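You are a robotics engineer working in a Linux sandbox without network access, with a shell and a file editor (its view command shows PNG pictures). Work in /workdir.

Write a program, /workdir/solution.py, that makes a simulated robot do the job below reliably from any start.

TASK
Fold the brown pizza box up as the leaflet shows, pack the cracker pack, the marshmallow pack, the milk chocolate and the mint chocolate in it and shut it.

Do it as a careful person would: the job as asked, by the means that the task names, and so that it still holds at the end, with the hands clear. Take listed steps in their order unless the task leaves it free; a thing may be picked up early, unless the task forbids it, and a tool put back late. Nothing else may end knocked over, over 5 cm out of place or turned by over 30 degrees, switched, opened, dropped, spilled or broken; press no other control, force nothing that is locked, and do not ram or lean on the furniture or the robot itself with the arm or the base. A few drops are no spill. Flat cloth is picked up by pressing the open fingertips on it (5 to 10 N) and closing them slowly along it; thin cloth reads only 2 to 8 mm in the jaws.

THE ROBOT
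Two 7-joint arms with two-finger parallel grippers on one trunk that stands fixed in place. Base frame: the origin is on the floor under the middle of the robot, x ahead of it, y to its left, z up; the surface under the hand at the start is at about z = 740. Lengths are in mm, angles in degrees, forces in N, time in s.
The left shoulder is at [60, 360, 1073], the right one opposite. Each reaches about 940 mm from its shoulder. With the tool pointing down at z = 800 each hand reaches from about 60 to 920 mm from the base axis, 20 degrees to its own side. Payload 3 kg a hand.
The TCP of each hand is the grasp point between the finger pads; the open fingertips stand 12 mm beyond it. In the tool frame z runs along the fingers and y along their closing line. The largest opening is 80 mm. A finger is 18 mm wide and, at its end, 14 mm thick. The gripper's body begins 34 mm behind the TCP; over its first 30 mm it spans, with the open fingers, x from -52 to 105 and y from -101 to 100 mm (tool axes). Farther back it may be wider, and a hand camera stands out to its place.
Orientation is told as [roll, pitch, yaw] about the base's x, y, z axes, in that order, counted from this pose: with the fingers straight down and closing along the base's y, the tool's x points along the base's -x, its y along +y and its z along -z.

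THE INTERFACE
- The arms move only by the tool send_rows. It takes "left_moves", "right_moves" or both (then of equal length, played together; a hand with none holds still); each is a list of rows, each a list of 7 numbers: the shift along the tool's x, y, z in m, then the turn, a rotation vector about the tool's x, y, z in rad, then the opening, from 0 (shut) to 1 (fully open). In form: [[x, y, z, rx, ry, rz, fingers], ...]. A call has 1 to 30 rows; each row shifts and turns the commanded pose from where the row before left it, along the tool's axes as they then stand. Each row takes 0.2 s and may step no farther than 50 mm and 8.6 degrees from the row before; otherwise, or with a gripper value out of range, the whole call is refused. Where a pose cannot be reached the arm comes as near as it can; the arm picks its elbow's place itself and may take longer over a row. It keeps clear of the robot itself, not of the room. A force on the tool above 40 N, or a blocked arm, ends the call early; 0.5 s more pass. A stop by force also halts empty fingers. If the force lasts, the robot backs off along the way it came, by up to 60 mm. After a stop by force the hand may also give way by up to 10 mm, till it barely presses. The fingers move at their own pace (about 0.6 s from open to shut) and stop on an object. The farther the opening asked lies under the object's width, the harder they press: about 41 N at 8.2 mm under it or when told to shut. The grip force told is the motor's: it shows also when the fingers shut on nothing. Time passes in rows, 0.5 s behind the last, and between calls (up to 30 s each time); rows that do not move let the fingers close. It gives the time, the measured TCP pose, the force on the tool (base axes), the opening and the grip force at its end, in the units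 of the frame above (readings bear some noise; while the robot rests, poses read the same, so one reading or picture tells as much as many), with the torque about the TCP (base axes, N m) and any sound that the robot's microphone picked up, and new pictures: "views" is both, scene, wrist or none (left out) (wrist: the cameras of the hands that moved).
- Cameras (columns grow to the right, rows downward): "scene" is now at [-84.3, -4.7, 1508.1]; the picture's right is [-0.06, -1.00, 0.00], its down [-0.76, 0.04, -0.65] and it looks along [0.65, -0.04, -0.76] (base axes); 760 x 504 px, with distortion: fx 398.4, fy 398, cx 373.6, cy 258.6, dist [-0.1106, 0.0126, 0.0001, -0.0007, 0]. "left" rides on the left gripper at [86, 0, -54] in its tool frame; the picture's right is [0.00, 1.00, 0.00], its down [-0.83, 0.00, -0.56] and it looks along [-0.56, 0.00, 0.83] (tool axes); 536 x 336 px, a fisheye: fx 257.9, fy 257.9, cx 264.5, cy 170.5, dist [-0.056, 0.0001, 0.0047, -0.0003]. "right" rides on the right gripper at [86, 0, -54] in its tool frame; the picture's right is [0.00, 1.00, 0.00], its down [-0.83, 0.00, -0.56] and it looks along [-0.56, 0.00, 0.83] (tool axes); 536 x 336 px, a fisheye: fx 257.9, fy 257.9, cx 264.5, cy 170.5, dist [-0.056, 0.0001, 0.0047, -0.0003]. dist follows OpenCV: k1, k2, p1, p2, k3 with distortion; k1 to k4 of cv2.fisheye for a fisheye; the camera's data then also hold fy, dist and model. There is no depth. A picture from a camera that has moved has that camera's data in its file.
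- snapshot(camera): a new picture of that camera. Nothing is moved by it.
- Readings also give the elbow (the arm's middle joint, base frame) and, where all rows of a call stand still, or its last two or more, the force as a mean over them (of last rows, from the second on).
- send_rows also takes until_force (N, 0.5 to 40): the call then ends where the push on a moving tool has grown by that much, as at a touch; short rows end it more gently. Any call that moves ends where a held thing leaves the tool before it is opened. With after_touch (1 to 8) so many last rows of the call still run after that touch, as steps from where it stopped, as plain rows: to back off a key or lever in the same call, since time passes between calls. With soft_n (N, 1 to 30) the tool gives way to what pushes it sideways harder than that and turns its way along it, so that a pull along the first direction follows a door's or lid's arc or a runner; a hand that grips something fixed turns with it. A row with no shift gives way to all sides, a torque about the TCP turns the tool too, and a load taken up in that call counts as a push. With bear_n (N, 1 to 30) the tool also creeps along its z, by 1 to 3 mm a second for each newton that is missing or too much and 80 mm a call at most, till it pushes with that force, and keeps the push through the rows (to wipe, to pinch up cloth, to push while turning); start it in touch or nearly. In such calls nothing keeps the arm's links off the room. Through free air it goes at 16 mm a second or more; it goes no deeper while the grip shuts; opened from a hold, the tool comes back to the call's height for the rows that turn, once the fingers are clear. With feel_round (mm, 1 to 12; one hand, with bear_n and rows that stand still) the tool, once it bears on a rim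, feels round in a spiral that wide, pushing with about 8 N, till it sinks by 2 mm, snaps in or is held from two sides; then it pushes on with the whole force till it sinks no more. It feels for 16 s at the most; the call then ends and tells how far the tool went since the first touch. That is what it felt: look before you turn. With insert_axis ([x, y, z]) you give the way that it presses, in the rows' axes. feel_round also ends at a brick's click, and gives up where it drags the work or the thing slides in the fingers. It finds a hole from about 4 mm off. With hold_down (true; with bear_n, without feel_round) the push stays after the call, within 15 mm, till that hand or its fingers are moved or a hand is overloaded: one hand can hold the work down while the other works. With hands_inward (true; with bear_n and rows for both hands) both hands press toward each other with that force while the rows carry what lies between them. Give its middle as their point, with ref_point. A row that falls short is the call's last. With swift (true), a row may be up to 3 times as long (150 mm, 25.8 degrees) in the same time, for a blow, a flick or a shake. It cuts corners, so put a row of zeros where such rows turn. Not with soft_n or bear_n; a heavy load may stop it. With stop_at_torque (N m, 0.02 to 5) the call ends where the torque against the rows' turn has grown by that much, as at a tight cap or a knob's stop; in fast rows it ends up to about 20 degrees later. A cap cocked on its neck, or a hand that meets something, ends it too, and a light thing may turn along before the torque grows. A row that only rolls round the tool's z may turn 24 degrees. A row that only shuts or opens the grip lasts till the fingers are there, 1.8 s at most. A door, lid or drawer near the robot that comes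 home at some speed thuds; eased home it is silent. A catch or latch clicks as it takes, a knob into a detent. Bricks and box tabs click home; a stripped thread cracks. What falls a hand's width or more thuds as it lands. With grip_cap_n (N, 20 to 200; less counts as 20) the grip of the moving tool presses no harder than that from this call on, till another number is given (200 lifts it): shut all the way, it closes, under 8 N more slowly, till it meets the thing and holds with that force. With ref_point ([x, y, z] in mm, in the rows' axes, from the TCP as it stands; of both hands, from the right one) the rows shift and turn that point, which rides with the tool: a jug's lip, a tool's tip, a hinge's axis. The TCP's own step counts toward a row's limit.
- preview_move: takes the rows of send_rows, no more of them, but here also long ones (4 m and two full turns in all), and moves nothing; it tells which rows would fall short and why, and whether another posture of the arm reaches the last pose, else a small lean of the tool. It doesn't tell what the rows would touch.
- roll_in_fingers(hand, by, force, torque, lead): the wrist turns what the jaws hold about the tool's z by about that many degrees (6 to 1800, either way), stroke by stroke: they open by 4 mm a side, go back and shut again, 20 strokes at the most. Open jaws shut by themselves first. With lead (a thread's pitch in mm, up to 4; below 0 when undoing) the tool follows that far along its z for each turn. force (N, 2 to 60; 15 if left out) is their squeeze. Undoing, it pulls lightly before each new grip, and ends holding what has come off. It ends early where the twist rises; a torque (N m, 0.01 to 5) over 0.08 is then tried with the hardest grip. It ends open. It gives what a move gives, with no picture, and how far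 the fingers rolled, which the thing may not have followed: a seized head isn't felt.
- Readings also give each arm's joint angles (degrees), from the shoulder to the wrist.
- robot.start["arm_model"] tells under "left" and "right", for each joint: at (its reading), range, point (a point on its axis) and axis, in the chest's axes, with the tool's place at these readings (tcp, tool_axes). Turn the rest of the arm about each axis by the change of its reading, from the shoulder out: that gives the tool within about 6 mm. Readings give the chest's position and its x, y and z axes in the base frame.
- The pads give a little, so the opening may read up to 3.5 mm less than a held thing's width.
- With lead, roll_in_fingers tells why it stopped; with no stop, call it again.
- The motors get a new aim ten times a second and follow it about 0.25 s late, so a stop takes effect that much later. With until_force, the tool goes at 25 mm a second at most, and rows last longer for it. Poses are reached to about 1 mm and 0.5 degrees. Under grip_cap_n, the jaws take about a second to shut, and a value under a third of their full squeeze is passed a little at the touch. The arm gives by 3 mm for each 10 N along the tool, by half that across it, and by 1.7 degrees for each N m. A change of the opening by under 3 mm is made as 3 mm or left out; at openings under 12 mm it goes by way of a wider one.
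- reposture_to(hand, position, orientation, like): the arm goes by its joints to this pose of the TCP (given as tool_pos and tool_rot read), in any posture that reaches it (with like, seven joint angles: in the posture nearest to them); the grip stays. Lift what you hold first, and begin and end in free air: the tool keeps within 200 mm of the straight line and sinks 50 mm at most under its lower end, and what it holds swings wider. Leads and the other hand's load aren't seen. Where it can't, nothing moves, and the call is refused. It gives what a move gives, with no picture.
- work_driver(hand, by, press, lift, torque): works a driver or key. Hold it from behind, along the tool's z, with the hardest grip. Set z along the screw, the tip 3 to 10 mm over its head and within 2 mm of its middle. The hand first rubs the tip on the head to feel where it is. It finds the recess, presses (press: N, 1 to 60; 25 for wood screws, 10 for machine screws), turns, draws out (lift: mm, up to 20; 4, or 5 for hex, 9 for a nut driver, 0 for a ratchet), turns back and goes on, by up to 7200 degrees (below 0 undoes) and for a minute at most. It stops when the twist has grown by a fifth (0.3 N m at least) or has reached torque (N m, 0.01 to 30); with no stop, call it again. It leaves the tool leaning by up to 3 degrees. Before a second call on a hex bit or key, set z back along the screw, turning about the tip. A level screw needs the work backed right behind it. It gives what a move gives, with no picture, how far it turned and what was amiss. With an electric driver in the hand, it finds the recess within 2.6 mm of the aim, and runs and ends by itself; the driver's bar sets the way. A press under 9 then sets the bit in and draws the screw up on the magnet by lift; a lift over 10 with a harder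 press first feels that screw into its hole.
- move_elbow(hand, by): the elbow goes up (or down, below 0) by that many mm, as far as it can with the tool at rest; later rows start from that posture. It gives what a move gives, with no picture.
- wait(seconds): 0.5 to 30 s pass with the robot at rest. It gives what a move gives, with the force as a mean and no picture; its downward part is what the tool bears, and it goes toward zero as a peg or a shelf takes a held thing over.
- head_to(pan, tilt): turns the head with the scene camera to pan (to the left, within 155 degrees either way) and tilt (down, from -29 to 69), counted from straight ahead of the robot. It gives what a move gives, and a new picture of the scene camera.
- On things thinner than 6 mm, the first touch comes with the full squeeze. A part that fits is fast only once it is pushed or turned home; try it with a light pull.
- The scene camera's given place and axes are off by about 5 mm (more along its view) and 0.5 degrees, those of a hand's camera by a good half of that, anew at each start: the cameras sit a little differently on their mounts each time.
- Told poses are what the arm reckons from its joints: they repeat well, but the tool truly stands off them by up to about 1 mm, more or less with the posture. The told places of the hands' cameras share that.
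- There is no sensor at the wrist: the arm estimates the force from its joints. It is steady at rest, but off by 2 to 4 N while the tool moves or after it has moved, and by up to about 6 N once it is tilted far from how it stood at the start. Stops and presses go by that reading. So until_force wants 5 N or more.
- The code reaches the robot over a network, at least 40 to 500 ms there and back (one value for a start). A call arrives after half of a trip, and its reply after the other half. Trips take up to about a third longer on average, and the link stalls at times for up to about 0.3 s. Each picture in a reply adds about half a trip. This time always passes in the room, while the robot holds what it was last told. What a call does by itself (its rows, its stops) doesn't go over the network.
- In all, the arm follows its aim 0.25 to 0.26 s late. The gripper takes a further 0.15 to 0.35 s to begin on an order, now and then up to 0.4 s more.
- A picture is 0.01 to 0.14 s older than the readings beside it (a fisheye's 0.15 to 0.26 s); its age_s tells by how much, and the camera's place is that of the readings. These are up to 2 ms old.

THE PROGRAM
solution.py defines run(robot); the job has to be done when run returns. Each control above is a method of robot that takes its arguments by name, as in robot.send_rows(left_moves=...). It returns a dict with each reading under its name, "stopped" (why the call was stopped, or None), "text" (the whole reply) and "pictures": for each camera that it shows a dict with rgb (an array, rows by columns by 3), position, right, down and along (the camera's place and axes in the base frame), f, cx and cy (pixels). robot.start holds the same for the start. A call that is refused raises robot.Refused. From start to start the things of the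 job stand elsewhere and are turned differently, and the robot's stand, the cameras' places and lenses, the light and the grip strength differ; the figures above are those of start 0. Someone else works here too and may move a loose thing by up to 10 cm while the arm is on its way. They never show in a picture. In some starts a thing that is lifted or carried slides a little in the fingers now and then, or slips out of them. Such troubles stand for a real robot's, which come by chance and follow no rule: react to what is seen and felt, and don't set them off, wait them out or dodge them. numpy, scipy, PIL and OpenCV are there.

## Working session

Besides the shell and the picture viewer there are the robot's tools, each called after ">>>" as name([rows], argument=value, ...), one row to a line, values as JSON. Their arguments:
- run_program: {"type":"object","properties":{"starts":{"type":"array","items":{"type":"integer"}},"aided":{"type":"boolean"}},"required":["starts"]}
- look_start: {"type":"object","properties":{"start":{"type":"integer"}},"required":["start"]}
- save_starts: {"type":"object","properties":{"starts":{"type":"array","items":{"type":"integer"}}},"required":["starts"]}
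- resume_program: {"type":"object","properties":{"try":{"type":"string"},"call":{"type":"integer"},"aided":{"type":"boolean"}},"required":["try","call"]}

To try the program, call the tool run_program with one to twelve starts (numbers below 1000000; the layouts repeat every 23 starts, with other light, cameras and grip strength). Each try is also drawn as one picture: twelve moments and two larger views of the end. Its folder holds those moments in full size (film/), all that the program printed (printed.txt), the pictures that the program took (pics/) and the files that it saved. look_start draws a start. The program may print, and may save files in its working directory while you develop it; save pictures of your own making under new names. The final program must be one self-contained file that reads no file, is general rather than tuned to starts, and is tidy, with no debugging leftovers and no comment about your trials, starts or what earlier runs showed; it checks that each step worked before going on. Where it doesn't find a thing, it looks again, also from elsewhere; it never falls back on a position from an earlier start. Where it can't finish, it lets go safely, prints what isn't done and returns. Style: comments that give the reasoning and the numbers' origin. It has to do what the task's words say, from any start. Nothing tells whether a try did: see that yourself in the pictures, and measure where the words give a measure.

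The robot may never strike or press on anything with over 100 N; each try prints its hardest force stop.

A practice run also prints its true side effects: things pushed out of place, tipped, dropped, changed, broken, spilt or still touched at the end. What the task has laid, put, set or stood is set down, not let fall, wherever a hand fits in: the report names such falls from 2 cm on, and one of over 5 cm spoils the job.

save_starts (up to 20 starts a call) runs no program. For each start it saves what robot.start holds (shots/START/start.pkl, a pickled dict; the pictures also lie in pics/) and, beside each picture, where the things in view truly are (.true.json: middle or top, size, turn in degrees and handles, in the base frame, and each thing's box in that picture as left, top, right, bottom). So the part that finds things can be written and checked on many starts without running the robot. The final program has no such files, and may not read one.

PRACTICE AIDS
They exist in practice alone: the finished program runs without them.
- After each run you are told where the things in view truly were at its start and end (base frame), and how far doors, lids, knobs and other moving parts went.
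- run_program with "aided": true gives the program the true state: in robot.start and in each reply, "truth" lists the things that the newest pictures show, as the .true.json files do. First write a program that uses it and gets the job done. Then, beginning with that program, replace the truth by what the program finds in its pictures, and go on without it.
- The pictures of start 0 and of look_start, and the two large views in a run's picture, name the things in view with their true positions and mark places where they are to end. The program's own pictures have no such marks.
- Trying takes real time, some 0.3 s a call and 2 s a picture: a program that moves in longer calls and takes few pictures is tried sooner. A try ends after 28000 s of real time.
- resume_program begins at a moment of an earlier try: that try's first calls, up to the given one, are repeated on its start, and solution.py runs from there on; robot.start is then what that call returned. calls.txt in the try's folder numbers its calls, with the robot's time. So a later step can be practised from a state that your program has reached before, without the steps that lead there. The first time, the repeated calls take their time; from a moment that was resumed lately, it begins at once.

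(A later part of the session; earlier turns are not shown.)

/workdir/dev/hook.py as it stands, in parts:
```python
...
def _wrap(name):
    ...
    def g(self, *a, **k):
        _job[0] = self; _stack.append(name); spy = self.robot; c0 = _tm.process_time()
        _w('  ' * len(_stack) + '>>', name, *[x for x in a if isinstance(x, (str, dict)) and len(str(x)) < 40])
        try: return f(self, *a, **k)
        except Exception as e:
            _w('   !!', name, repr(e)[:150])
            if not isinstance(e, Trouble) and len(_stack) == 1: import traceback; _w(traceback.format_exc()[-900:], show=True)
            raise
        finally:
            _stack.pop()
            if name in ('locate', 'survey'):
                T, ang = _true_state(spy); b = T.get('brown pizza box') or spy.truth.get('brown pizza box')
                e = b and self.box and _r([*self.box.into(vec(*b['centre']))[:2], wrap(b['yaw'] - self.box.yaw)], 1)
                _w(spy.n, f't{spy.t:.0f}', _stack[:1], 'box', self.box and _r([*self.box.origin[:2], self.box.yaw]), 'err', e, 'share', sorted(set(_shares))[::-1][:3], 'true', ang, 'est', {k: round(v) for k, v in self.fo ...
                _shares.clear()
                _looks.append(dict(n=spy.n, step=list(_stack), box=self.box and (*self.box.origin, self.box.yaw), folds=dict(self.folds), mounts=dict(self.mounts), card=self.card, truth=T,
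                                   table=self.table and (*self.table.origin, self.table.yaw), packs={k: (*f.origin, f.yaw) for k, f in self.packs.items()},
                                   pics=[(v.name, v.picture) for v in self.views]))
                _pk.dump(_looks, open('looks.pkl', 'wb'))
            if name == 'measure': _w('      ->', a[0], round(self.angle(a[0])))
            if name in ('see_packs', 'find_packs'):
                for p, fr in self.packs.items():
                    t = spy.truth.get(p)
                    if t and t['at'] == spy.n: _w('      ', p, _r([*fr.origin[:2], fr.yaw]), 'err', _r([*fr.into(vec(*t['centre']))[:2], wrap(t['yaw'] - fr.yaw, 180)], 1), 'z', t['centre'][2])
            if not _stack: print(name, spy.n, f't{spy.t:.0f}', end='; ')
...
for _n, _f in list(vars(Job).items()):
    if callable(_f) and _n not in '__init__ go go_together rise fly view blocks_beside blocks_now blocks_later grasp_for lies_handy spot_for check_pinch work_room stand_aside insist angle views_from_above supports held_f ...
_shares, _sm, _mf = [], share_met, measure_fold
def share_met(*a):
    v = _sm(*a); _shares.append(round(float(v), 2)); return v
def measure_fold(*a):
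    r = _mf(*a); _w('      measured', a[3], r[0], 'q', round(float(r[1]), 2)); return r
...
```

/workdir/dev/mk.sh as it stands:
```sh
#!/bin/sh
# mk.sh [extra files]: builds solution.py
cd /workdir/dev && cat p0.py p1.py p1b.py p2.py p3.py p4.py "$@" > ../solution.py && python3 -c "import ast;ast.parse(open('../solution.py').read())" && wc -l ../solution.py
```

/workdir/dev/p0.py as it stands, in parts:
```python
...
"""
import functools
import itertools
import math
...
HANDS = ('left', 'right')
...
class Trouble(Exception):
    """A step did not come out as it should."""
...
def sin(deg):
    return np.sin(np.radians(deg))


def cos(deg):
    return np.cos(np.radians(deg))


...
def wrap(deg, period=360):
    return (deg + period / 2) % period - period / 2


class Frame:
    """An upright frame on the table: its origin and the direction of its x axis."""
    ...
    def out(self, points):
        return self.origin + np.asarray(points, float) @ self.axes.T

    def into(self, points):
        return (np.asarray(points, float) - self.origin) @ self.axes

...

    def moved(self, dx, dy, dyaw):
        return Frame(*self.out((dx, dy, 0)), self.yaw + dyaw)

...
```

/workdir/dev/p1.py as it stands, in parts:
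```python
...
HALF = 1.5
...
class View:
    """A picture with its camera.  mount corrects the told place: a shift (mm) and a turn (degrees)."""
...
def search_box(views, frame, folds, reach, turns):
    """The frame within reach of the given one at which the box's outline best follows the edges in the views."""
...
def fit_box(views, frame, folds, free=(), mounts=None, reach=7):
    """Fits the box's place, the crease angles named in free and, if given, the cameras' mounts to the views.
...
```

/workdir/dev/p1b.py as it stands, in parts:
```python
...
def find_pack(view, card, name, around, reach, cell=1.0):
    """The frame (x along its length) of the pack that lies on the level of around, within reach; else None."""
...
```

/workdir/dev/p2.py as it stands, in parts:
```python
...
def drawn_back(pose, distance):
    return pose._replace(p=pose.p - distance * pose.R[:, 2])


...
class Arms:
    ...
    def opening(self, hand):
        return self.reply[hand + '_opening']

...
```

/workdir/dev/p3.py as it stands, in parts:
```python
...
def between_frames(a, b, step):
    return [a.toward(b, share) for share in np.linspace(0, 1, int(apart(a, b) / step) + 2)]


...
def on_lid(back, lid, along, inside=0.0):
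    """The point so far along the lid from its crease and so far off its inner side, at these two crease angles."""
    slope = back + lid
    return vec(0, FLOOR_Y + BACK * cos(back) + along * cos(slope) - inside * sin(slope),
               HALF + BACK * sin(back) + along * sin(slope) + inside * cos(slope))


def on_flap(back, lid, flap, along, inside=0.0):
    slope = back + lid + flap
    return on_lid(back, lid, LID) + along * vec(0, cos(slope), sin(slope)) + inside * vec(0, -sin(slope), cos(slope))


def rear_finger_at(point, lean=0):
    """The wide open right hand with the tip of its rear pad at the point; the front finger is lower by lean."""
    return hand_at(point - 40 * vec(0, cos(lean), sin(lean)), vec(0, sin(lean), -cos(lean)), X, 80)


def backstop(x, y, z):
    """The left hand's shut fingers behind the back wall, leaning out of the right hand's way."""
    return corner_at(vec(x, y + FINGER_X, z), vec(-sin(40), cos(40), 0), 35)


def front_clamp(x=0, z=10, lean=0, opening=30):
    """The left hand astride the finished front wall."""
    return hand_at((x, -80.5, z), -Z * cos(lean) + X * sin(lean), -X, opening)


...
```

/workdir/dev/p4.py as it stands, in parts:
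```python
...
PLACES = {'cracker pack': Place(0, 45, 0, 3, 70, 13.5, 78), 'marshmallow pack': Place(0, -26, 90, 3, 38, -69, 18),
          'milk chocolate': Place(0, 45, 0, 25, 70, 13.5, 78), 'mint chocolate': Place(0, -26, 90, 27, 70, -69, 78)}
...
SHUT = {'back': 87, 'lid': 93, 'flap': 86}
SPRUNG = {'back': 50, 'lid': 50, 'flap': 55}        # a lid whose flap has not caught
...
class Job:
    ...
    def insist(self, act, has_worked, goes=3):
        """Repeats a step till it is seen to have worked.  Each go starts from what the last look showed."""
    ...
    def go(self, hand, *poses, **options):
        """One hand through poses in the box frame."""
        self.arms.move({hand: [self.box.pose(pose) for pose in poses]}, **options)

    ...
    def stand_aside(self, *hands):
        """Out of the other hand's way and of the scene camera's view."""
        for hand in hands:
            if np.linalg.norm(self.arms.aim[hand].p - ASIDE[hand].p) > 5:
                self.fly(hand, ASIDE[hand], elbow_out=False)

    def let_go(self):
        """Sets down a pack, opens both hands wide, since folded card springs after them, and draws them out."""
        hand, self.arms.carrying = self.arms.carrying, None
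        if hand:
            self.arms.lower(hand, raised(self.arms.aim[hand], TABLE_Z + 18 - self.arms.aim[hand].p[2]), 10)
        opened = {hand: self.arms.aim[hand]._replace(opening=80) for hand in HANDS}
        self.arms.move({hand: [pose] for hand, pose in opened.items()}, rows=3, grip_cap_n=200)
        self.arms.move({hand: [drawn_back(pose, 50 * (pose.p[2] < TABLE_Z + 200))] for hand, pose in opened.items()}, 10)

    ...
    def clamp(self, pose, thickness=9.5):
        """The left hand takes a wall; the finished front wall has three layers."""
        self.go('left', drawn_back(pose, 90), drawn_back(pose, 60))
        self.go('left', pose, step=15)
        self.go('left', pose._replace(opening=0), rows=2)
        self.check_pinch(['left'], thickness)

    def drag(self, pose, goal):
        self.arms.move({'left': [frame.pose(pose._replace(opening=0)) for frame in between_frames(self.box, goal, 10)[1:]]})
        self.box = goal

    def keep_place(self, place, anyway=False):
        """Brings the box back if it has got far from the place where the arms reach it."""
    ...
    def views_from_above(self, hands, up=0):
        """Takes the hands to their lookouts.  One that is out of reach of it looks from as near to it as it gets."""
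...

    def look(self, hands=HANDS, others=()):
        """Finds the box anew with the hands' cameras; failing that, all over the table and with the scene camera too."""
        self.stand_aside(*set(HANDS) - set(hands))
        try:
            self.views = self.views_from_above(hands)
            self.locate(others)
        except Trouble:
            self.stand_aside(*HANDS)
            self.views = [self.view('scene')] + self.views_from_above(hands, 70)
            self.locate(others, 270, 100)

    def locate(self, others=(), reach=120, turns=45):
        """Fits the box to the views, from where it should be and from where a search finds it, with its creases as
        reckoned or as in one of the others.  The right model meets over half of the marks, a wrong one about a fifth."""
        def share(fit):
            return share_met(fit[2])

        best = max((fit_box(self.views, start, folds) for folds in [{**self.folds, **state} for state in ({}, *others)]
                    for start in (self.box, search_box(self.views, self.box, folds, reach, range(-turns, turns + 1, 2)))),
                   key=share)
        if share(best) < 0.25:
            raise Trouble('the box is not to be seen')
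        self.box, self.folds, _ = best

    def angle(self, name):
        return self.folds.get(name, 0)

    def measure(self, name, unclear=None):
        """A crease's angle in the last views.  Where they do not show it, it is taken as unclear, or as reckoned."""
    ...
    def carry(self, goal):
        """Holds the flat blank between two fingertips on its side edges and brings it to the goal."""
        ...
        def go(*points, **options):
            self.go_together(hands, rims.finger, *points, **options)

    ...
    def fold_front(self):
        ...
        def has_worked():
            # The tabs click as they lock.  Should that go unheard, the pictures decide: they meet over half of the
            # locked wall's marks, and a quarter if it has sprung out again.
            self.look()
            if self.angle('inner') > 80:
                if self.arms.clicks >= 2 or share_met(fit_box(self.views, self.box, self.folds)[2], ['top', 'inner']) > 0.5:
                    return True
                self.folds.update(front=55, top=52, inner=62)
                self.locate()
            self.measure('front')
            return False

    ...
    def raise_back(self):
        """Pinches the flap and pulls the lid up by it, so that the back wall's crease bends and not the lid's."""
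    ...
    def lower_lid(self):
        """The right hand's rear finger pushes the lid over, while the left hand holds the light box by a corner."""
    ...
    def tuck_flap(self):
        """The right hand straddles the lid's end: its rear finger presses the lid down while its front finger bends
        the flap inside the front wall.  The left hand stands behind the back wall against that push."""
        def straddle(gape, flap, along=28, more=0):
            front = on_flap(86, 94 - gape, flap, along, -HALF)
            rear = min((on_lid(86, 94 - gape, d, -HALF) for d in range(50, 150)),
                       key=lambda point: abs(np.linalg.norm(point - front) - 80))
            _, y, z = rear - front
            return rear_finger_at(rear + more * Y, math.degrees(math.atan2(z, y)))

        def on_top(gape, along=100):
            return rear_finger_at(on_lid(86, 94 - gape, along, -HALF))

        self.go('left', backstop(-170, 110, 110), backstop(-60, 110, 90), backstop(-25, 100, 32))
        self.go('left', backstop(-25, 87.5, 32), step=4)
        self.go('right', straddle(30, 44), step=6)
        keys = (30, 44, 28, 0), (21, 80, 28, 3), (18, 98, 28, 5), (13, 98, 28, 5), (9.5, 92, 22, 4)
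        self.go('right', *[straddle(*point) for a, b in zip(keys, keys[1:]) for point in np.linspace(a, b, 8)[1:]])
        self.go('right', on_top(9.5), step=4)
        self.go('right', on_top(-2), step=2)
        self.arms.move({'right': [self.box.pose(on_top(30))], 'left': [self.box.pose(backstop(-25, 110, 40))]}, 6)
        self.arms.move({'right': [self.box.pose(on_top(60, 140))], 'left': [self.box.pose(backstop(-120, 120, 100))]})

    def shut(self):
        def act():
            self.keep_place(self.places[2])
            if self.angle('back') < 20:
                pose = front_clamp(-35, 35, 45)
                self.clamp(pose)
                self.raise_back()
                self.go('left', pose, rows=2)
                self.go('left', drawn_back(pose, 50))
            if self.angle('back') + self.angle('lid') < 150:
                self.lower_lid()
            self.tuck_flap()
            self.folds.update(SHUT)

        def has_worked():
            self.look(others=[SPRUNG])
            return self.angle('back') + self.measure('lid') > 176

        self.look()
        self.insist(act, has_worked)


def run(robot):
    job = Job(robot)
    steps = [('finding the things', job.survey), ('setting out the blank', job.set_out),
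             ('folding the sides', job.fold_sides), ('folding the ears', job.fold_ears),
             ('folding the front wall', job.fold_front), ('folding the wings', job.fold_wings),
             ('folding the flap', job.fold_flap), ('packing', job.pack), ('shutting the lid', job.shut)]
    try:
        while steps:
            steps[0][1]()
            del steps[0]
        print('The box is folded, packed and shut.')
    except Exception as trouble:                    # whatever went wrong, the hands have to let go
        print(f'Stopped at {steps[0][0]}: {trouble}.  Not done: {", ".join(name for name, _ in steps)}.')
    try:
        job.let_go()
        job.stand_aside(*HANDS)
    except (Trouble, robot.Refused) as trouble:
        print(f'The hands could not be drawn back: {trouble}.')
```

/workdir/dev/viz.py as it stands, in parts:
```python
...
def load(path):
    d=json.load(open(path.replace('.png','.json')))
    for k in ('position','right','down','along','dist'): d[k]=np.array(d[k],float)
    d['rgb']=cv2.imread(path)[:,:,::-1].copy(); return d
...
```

View /tmp/a.png

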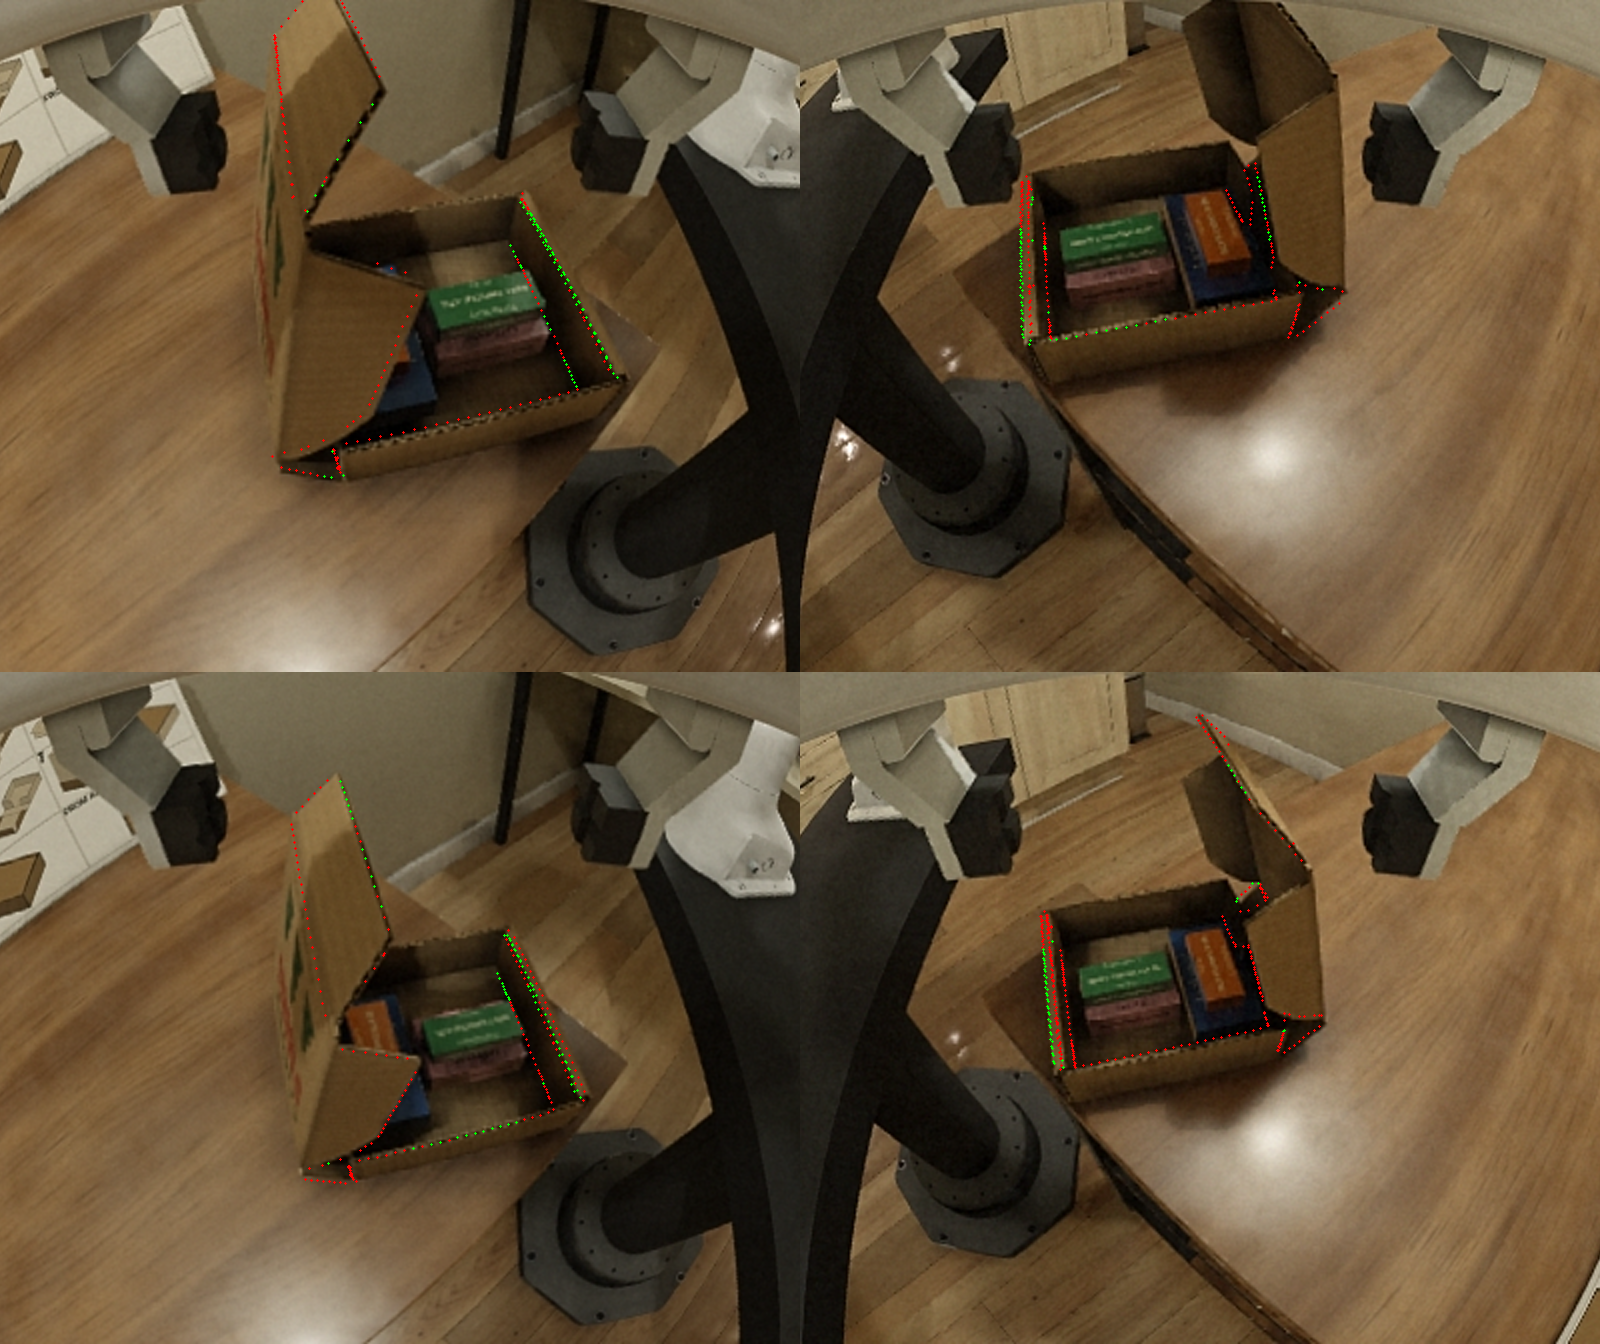

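```bash
cd /workdir; cp dev/p4.py dev/p4_058.py; python3 - <<'E'
s=open('dev/p0.py').read()
s=s.replace('''    def moved(self, dx, dy, dyaw):''','''    def carry(self, other, goal):
        """Where the other frame gets to if it rides along while this one goes to the goal."""
        return Frame(*goal.out(self.into(other.origin)), other.yaw + goal.yaw - self.yaw)

    def moved(self, dx, dy, dyaw):''')
open('dev/p0.py','w').write(s)
s=open('dev/p4.py').read()
def rep(a,b):
    global s
    assert s.count(a)==1,(s.count(a),a)
    s=s.replace(a,b)
rep('''        """Sets down a pack, opens both hands wide, since folded card springs after them, and draws them out."""''',
'''        """Sets down a pack, opens the hands wide, since folded card springs after them, and draws them out.
        Fingers that are shut on nothing stay so, lest they shove the box."""''')
rep('''        opened = {hand: self.arms.aim[hand]._replace(opening=80) for hand in HANDS}''',
'''        opened = {hand: self.arms.aim[hand]._replace(opening=80 * (self.arms.opening(hand) > 1)) for hand in HANDS}''')
rep('''for frame in between_frames(self.box, goal, 10)[1:]]})
        self.box = goal
''','''for frame in between_frames(self.box, goal, 10)[1:]]})
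        self.set_box(goal)
''')
rep('''    def drag(self, pose, goal):''','''    def set_box(self, frame):
        """Notes a new place of the box, and so of what is packed in it."""
        self.packs.update({name: self.box.carry(self.packs[name], frame) for name in self.packed})
        self.box = frame

    def drag(self, pose, goal):''')
rep('''    def look(self, hands=HANDS, others=()):''','''    def look(self, hands=HANDS):''')
rep('''            self.locate(others)
''','''            self.locate()
''')
rep("self.locate(others, 270, 100)","self.locate(270, 100)")
a=s.index("    def locate(self"); b=s.index("    def angle(self")
s=s[:a]+'''    def locate(self, reach=120, turns=45):
        """Fits the box to the views, both from where it should be and from where a search finds it.
        At the right place it meets over half of the marks, at a wrong one about a fifth."""
        starts = self.box, search_box(self.views, self.box, self.folds, reach, range(-turns, turns + 1, 2))
        frame, _, counts = max((fit_box(self.views, start, self.folds) for start in starts), key=lambda fit: share_met(fit[2]))
        if share_met(counts) < 0.25:
            raise Trouble('the box is not to be seen')
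        self.set_box(frame)

'''+s[b:]
rep('''        self.go('right', straddle(30, 44), step=6)
        keys = (30, 44, 28, 0), (21''','''        # The front finger comes from well above the flap: met edge on, that would be pushed straight.
        self.go('right', straddle(30, 10), step=6)
        keys = (30, 10, 28, 0), (30, 44, 28, 0), (21''')
a=s.index("    def shut(self"); b=s.index("def run(robot)")
s=s[:a]+'''    def lid_has_sprung(self):
        """A lid that has not caught springs up.  The box then lies in its shade and shows few edges; but the pack
        that went in last shows again, and tells where to seek them."""
        name = list(PLACES)[-1]
        last = self.packs[name]
        self.views = self.views_from_above(HANDS)
        for view in self.views:
            found = find_pack(view, self.card[view.name], name, last, 170)
            if found:
                self.folds.update(SPRUNG)
                start = last.carry(self.box, Frame(*found.origin, last.yaw + wrap(found.yaw - last.yaw, 180)))
                self.set_box(fit_box(self.views, start, self.folds, reach=5)[0])
                return True
        return False

    def shut(self):
        def act():
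            if self.angle('back') < 20:
                self.keep_place(self.places[2])
                pose = front_clamp(-35, 35, 45)
                self.clamp(pose)
                self.raise_back()
                self.go('left', pose, rows=2)
                self.go('left', drawn_back(pose, 50))
            if self.angle('back') + self.angle('lid') < 150:
                self.lower_lid()
            self.tuck_flap()

        def has_worked():
            if self.angle('lid') >= SPRUNG['lid']:      # it has been lowered
                if self.lid_has_sprung():
                    return False
                self.folds.update(SHUT)
            self.look()
            return self.angle('back') + self.measure('lid') > 176

        self.look()
        self.insist(act, has_worked)


'''+s[b:]
open('dev/p4.py','w').write(s)
E
grep -n "self.box\b.*=\|self.box, " dev/p4.py | grep -v "==" | cut -c1-150; python3 dev/mont.py 058_start41 'pics/*.png' 2 1.4 -2:; cat dev/dryjob.py | head -120
```

```text
23:        self.box = self.table = self.places = None
108:        self.box = frame
111:        self.arms.move({'left': [frame.pose(pose._replace(opening=0)) for frame in between_frames(self.box, goal, 10)[1:]]})
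116:        if anyway or apart(self.box, place, 100) > 35:
170:            views, self.box, share = self.calibrate(rough)
175:            self.box, _, _ = fit_box(views + [scene], self.box, {}, mounts=self.mounts)
247:        starts = self.box, search_box(self.views, self.box, self.folds, reach, range(-turns, turns + 1, 2))
258:        angle, quality = measure_fold(self.views, self.box, self.folds, name, range(0, 112, 3))
260:            self.box, self.folds, _ = fit_box(self.views, self.box, {**self.folds, name: angle}, [name], reach=3)
269:        card = [block(self.box, FLOOR_X, -FLOOR_Y, FLAP_Y, 2 * HALF)] if self.folds else []
346:        goal = self.box.moved(place.x, place.y, place.yaw).pose(held._replace(R=DOWN))
375:        for frame in between_frames(self.box, walls, 18):
418:        self.arms.move({hand: [frame.pose(at(hand, -2.5, 5.7)) for frame in between_frames(self.box, goal, 16)[1:]]
420:        self.box = goal
430:            if apart(self.box, planned) < 15:       # else other packs may now be in its way
435:            return apart(self.box, self.places[0], 100) < 9
685:                if self.arms.clicks >= 2 or share_met(fit_box(self.views, self.box, self.folds)[2], ['top', 'inner']) > 0.5:
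813:                start = last.carry(self.box, Frame(*found.origin, last.yaw + wrap(found.yaw - last.yaw, 180)))
47 files
"""dry run of the real program's motions, perception replaced by truth"""
import sys; sys.path.insert(0,'/workdir/dev')
import dry
exec(open('/workdir/dev/vt.py').read())
for f in ('p2','p3','p4'): exec(open(f'/workdir/dev/{f}.py').read())
import pickle; T=pickle.load(open('/workdir/dev/tables.pkl','rb'))
VERB='-v' in sys.argv; NOMOVE='-n' in sys.argv
def sim(n):
    R=dry.Dry(n); R.head_to=lambda **k: None; out=[]
    class J(Job):
        def view(s,c): return None
        def locate(s,o=()): pass
        def measure(s,n,unclear=None): return s.angle(n)
        def see_packs(s,h):
            for k,f in s.packs.items():
                if k not in s.packed: s.packs[k]=Frame(*f.origin[:2],top_at(f.origin,s.supports()),f.yaw)
            return list(s.packs)
        def roll_in(s): s.arms.clicks=2; Job.roll_in(s)
        def find_packs(s,*a): pass
        def check_pinch(s,*a): pass
        def feel_table(s,p): return dict.fromkeys(p,0.3)
        def survey(s):
            s.stand_aside(*HANDS); s.box=tframe(n); s.table=Frame(*T[n]); s.places=plan_places(s.table); t=truth(n)
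            s.packs={k:Frame(*t[k]['centre'][:2],740,t[k]['yaw']) for k in PACKS}
        def pick(s,name):
            g=s.grasp_for(name)[1]
            if g: s.arms.opening=lambda h: g.width+0.5
            g=Job.pick(s,name); s.g=g; return g
        def move_pack(s,name,k,into=False):
            a=s.packs[name]; c=s.grasp_for(name)[0]; Job.move_pack(s,name,k,into); b=s.packs[name]
            if b.origin[2]<741: out.append(f"{name[:3]}/{s.g.hand[0]}{c:.0f}>({b.origin[0]:.0f},{b.origin[1]:.0f})")
    j=J(R)
    def force(h):
        if not j.box or j.arms.aim[h].p[2]>770: return 0*X
        p=j.box.into(j.arms.aim[h].p+12*j.arms.aim[h].R[:,2]); 
        if p[1]>290: return j.box.axes@Y*1.8*max(0,341-p[1])
        return j.box.axes@X*SIDE[h]*3*max(0,(135.5 if p[1]<100 else 123.5)-abs(p[0]))
    j.arms.force=force
    def wrapm(name):
        f=getattr(j,name)
        def w(*a,**k):
            rep('>'+name); r=f(*a,**k); rep(name); return r
        setattr(j,name,w)
    def rep(tag):
        if VERB and R.gap[0]<999: R.report(tag); return
        if R.gap[0]<22 or R.err>1.5 or R.marg[0]<3: out.append(f"[{tag} g{R.gap[0]:.0f} e{R.err:.0f} {R.marg[0]:.0f}{R.marg[1]}]")
        R.reset()
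    for m in 'look move_pack carry raise_rims turn_ears hold_down lift_front crease_top roll_in clamp drag raise_back lower_lid tuck_flap'.split(): wrapm(m)
    if NOMOVE: R.A['left'].ik=R.A['right'].ik=lambda p,R_,q,*a,**k:(q,0); R.check=lambda:None; R.reset(); R.marg=(999,'')
    try:
        for st in (j.survey,j.set_out)+(() if NOMOVE else (j.fold_sides,j.fold_ears,j.fold_front,j.fold_wings,j.fold_flap,j.pack,j.shut)): st()
    except Trouble as e: out.append('TROUBLE '+str(e))
    print(n,f't{R.t:.0f}',*out,flush=True); return j
if __name__=='__main__':
    for n in [int(a) for a in sys.argv[1:] if a[0]!='-'] or range(23): sim(n)
```

View /tmp/a.png

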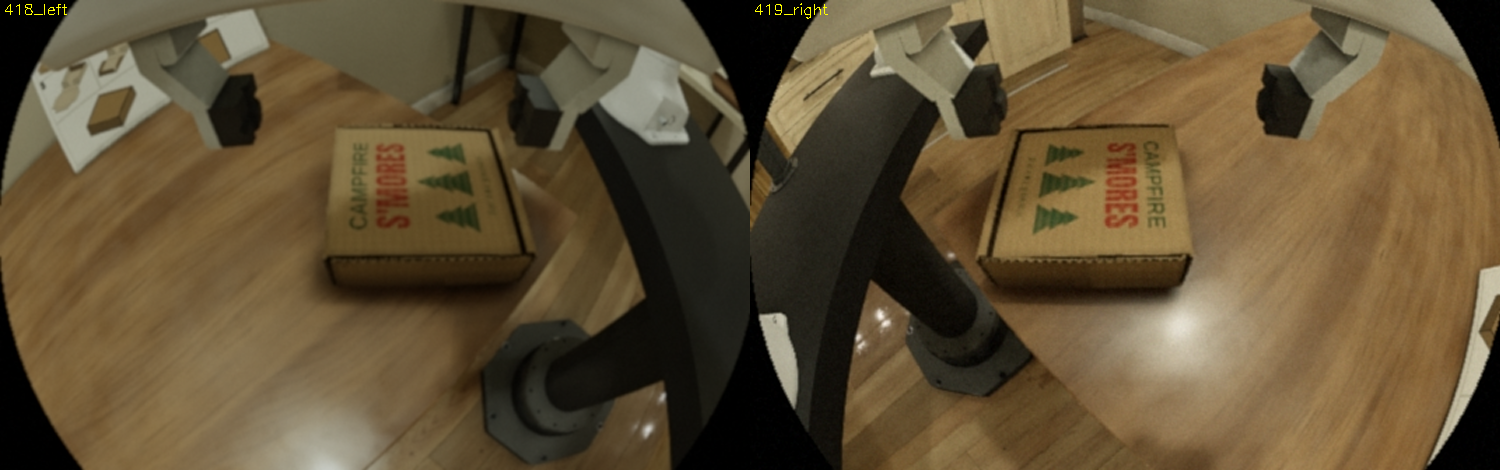

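```bash
cd /workdir; python3 - <<'E'
s=open('dev/p4.py').read()
def rep(a,b):
    global s
    assert s.count(a)==1,(s.count(a),a)
    s=s.replace(a,b)
a=s.index("    def look(self"); b=s.index("    def angle(self")
s=s[:a]+'''    def look(self, hands=HANDS):
        """Finds the box anew with the hands' cameras; failing that, all over the table and with the scene camera too."""
        self.stand_aside(*set(HANDS) - set(hands))
        with contextlib.suppress(Trouble):
            self.views = self.views_from_above(hands)
            if self.locate():
                return
        self.stand_aside(*HANDS)
        self.views = [self.view('scene')] + self.views_from_above(hands, 70)
        if not self.locate(reach=270, turns=100):
            raise Trouble('the box is not to be seen')

    def locate(self, enough=0.25, reach=120, turns=45):
        """Fits the box to the views, both from where it should be and from where a search finds it.  Says whether
        it meets enough of the marks: over half at the right place and with the right creases, a fifth at a wrong one."""
        starts = self.box, search_box(self.views, self.box, self.folds, reach, range(-turns, turns + 1, 2))
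        frame, _, counts = max((fit_box(self.views, start, self.folds) for start in starts), key=lambda fit: share_met(fit[2]))
        if share_met(counts) > enough:
            self.set_box(frame)
        return share_met(counts) > enough

    def locate_by_pack(self):
        """Under a lid that has sprung up, the box lies in shade and shows few edges.  But the pack that went in last
        shows again, and tells where to seek them.  Says whether it does."""
        name = list(PLACES)[-1]
        last = self.packs[name]
        found = next(filter(None, (find_pack(view, self.card[view.name], name, last, 170) for view in self.views)), None)
        if found:
            self.folds.update(SPRUNG)
            start = last.carry(self.box, Frame(*found.origin, last.yaw + wrap(found.yaw - last.yaw, 180)))
            self.set_box(fit_box(self.views, start, self.folds, reach=5)[0])
        return bool(found)

'''+s[b:]
a=s.index("    def lid_has_sprung(self"); b=s.index("    def shut(self")
s=s[:a]+s[b:]
rep('''            if self.angle('lid') >= SPRUNG['lid']:      # it has been lowered
                if self.lid_has_sprung():
                    return False
                self.folds.update(SHUT)
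            self.look()
            return self.angle('back') + self.measure('lid') > 176
''','''            if self.angle('lid') < SPRUNG['lid']:       # the go ended before it was lowered
                self.look()
                return False
            self.folds.update(SHUT)
            self.views = self.views_from_above(HANDS)
            if not self.locate(enough=0.4):
                if self.locate_by_pack():
                    return False
                self.look()
            return self.angle('back') + self.measure('lid') > 176
''')
rep('''        """Sets down a pack, opens''','''        """Sets down a pack, opens''')
rep('''                self.folds.update(front=55, top=52, inner=62)
                self.locate()
''','''                self.folds.update(front=55, top=52, inner=62)
                self.locate()
''')
open('dev/p4.py','w').write(s)
s=open('dev/p0.py').read()
rep("import functools\n","import contextlib\nimport functools\n")
open('dev/p0.py','w').write(s)
s=open('dev/dryjob.py').read()
rep("def locate(s,o=()): pass","def locate(s,**k): return True")
open('dev/dryjob.py','w').write(s)
s=open('dev/hook.py').read()
rep("if name in ('locate', 'survey'):","if name in ('locate', 'survey', 'locate_by_pack'):")
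rep("held_frame end_overhangs","held_frame end_overhangs set_box")
open('dev/hook.py','w').write(s)
E
cat > dev/x4.py <<'E'
# practice: the first tuck is given up, so that the lid springs open
_tuck, _tucks = Job.tuck_flap, []
def _fail_once(self):
    _tucks.append(1)
    if len(_tucks) == 1:
        self.go('left', backstop(-170, 110, 110), backstop(-60, 110, 90), backstop(-25, 100, 32))
        self.go('left', backstop(-25, 75, 32), step=4)
        raise Trouble('practice')
    _tuck(self)
Job.tuck_flap = _fail_once
E
cat > /tmp/t3.py <<'E'
import pickle,time,glob
exec(open('/workdir/dev/vt.py').read())
for f in sorted(glob.glob('/workdir/runs/058_*/looks.pkl')):
  L=pickle.load(open(f,'rb'))
  for l in L[-2:] if '38' in f else L[-1:]:
    views=[View(n,p,l['mounts'][n]) for n,p in l['pics']]
    last=Frame(*l['packs']['mint chocolate']); box=Frame(*l['box'])
    for v in views:
        found=find_pack(v,l['card'][v.name],'mint chocolate',last,170)
        if found:
            start=last.carry(box,Frame(*found.origin,last.yaw+wrap(found.yaw-last.yaw,180)))
            f2,_,c=fit_box(views,start,l['folds'],reach=5)
            print(f,v.name,start.origin,round(start.yaw,1),f2.origin,round(f2.yaw,1),share_met(c))
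E
python3 /tmp/t3.py; dev/mk.sh hook.py x4.py; python3 dev/dryjob.py -v 15 2>&1 | tail -8
```

```text
/workdir/runs/058_start38/looks.pkl left [454.87 -51.07 740.  ] -73.6 [453.49 -52.43 740.  ] -75.2 0.27218934911242604
/workdir/runs/058_start38/looks.pkl right [458.61 -49.58 740.  ] -75.9 [457.39 -51.16 740.  ] -75.5 0.18181818181818182
/workdir/runs/058_start38/looks.pkl scene [459.29 -51.6  740.  ] -77.0 [455.61 -49.95 740.  ] -78.2 0.19710467706013363
/workdir/runs/058_start38/looks.pkl left [455.27 -50.5  740.  ] -73.7 [452.63 -48.11 740.  ] -75.0 0.2688679245283019
/workdir/runs/058_start38/looks.pkl right [458.77 -50.16 740.  ] -74.8 [456.57 -48.33 740.  ] -76.4 0.19173363949483352
1844 ../solution.py
look           t 609 gap  161 (1, 8, [[452, -71, 890], [470, -400, 1040]]) err 0 lim 28r4 [-38, 36, 81, 122, -42, 60, -25] [-6, -21, 0, 146, 0, 55, -6]
look           t 617 gap   99 (10, 8, [[505, 33, 972], [505, -227, 972]]) err 0 lim 28r4 [-38, 36, 81, 122, -42, 60, -25] [-81, 37, 100, 139, -44, 58, -41]
clamp          t 622 gap  157 (10, 10, [[485, 29, 951], [505, -227, 972]]) err 0 lim 6l6 [2, 48, 29, 138, -49, -27, -21] [-81, 37, 100, 139, -44, 58, -41]
raise_back     t 642 gap   73 (10, 8, [[384, -54, 783], [519, -97, 969]]) err 0 lim 6l6 [2, 48, 29, 138, -49, -27, -21] [-15, 60, 53, 79, -47, 68, -46]
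>lower_lid     t 645 gap  172 (9, 8, [[384, -54, 783], [722, -97, 865]]) err 0 lim 6l6 [-8, 42, 34, 143, -58, -25, -17] [-15, 60, 53, 79, -47, 68, -46]
lower_lid      t 661 gap   73 (10, 10, [[378, -20, 815], [399, -97, 903]]) err 0 lim 0l6 [-16, 44, 32, 147, -67, -31, -18] [-54, 23, 87, 150, -42, 36, -22]
tuck_flap      t 686 gap   94 (27, 15, [[582, -63, 777], [387, -97, 881]]) err 265 lim 0l6 [34, 78, -67, 34, -86, -33, 44] [-56, 24, 89, 142, -35, 44, -30]
15 t695 min/l0>(708,126) cra/l2>(820,302)
```

```bash
cd /workdir; python3 - <<'E'
s=open('dev/p4.py').read()
def rep(a,b):
    global s
    assert s.count(a)==1,(s.count(a),a)
    s=s.replace(a,b)
rep('''        starts = self.box, search_box(self.views, self.box, self.folds, reach, range(-turns, turns + 1, 2))
        frame, _, counts = max((fit_box(self.views, start, self.folds) for start in starts), key=lambda fit: share_met(fit[2]))
        if share_met(counts) > enough:
            self.set_box(frame)
        return share_met(counts) > enough
''','''        found = search_box(self.views, self.box, self.folds, reach, range(-turns, turns + 1, 2))
        frame, share = best_fit(self.views, (self.box, found), self.folds)
        if share > enough:
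            self.set_box(frame)
        return share > enough
''')
rep('''            self.set_box(fit_box(self.views, start, self.folds, reach=5)[0])
''','''            self.set_box(best_fit(self.views, [start.moved(0, slid, 0) for slid in range(-8, 9, 4)], self.folds)[0])
''')
open('dev/p4.py','w').write(s)
s=open('dev/p1.py').read()
rep('''def measure_fold(''','''def best_fit(views, starts, folds):
    """Of the fits from these frames, the one that meets the largest share of the marks, and that share."""
    fits = [fit_box(views, start, folds) for start in starts]
    return max(((frame, share_met(counts)) for frame, _, counts in fits), key=lambda fit: fit[1])


def measure_fold(''')
open('dev/p1.py','w').write(s)
E
sed -i 's/f2,_,c=fit_box(views,start,l\[.folds.\],reach=5)/f2,c=best_fit(views,[start.moved(0,y,0) for y in range(-8,9,4)],l["folds"])/; s/share_met(c))/c)/' /tmp/t3.py; python3 /tmp/t3.py
cat > /tmp/t4.py <<'E'
exec(open('/workdir/dev/vt.py').read())
for f in ('p2','p3'): exec(open(f'/workdir/dev/{f}.py').read())
from scipy.spatial.distance import cdist
def body(p):
    pts=[(x,y,z) for x in np.linspace(-31,31,5) for y in np.linspace(-100,100,21) for z in np.linspace(-34,-105,8)]
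    pts+=[(x,y,z) for x in np.linspace(-52,105,12) for y in (-25,0,25) for z in (-34,-55,-80)]
    pts+=[(45*cos(a),45*sin(a),z) for a in range(0,360,30) for z in range(-250,-100,15)]
    return p.p+np.array(pts)@p.R.T
def straddle(gape, flap, along=28, more=0):
    front = on_flap(86, 94 - gape, flap, along, -HALF)
    rear = min((on_lid(86, 94 - gape, d, -HALF) for d in range(50, 150)), key=lambda point: abs(np.linalg.norm(point - front) - 80))
    _, y, z = rear - front
    return rear_finger_at(rear + more * Y, math.degrees(math.atan2(z, y))),math.degrees(math.atan2(z, y))
for k in ((30,10),(30,44),(21,80),(9.5,92,22,4)):
    p,l=straddle(*k); print(k,p.p,l,cdist(body(p),body(backstop(-25,87.5,32))).min())
E
python3 /tmp/t4.py; dev/mk.sh hook.py x4.py
```

```text
/workdir/runs/058_start38/looks.pkl left [454.87 -51.07 740.  ] -73.6 [453.4  -52.31 740.  ] -75.1 0.27565392354124746
/workdir/runs/058_start38/looks.pkl right [458.61 -49.58 740.  ] -75.9 [453.41 -52.49 740.  ] -75.3 0.27385892116182575
/workdir/runs/058_start38/looks.pkl scene [459.29 -51.6  740.  ] -77.0 [453.   -49.07 740.  ] -75.6 0.2725225225225225
/workdir/runs/058_start38/looks.pkl left [455.27 -50.5  740.  ] -73.7 [452.25 -48.   740.  ] -74.5 0.27951807228915665
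/workdir/runs/058_start38/looks.pkl right [458.77 -50.16 740.  ] -74.8 [452.86 -48.7  740.  ] -75.4 0.27085714285714285
(30, 10) [  0.   -34.94 133.77] -26.498559916474242 21.659212600400537
(30, 44) [  0.   -36.35 125.47] -15.562351123725088 28.55177811770851
(21, 80) [  0.   -37.04  96.26] 0.18647070488544346 31.55009377558721
(9.5, 92, 22, 4) [  0.   -31.43  72.2 ] 7.554502068794648 25.958024316987192
1850 ../solution.py
```

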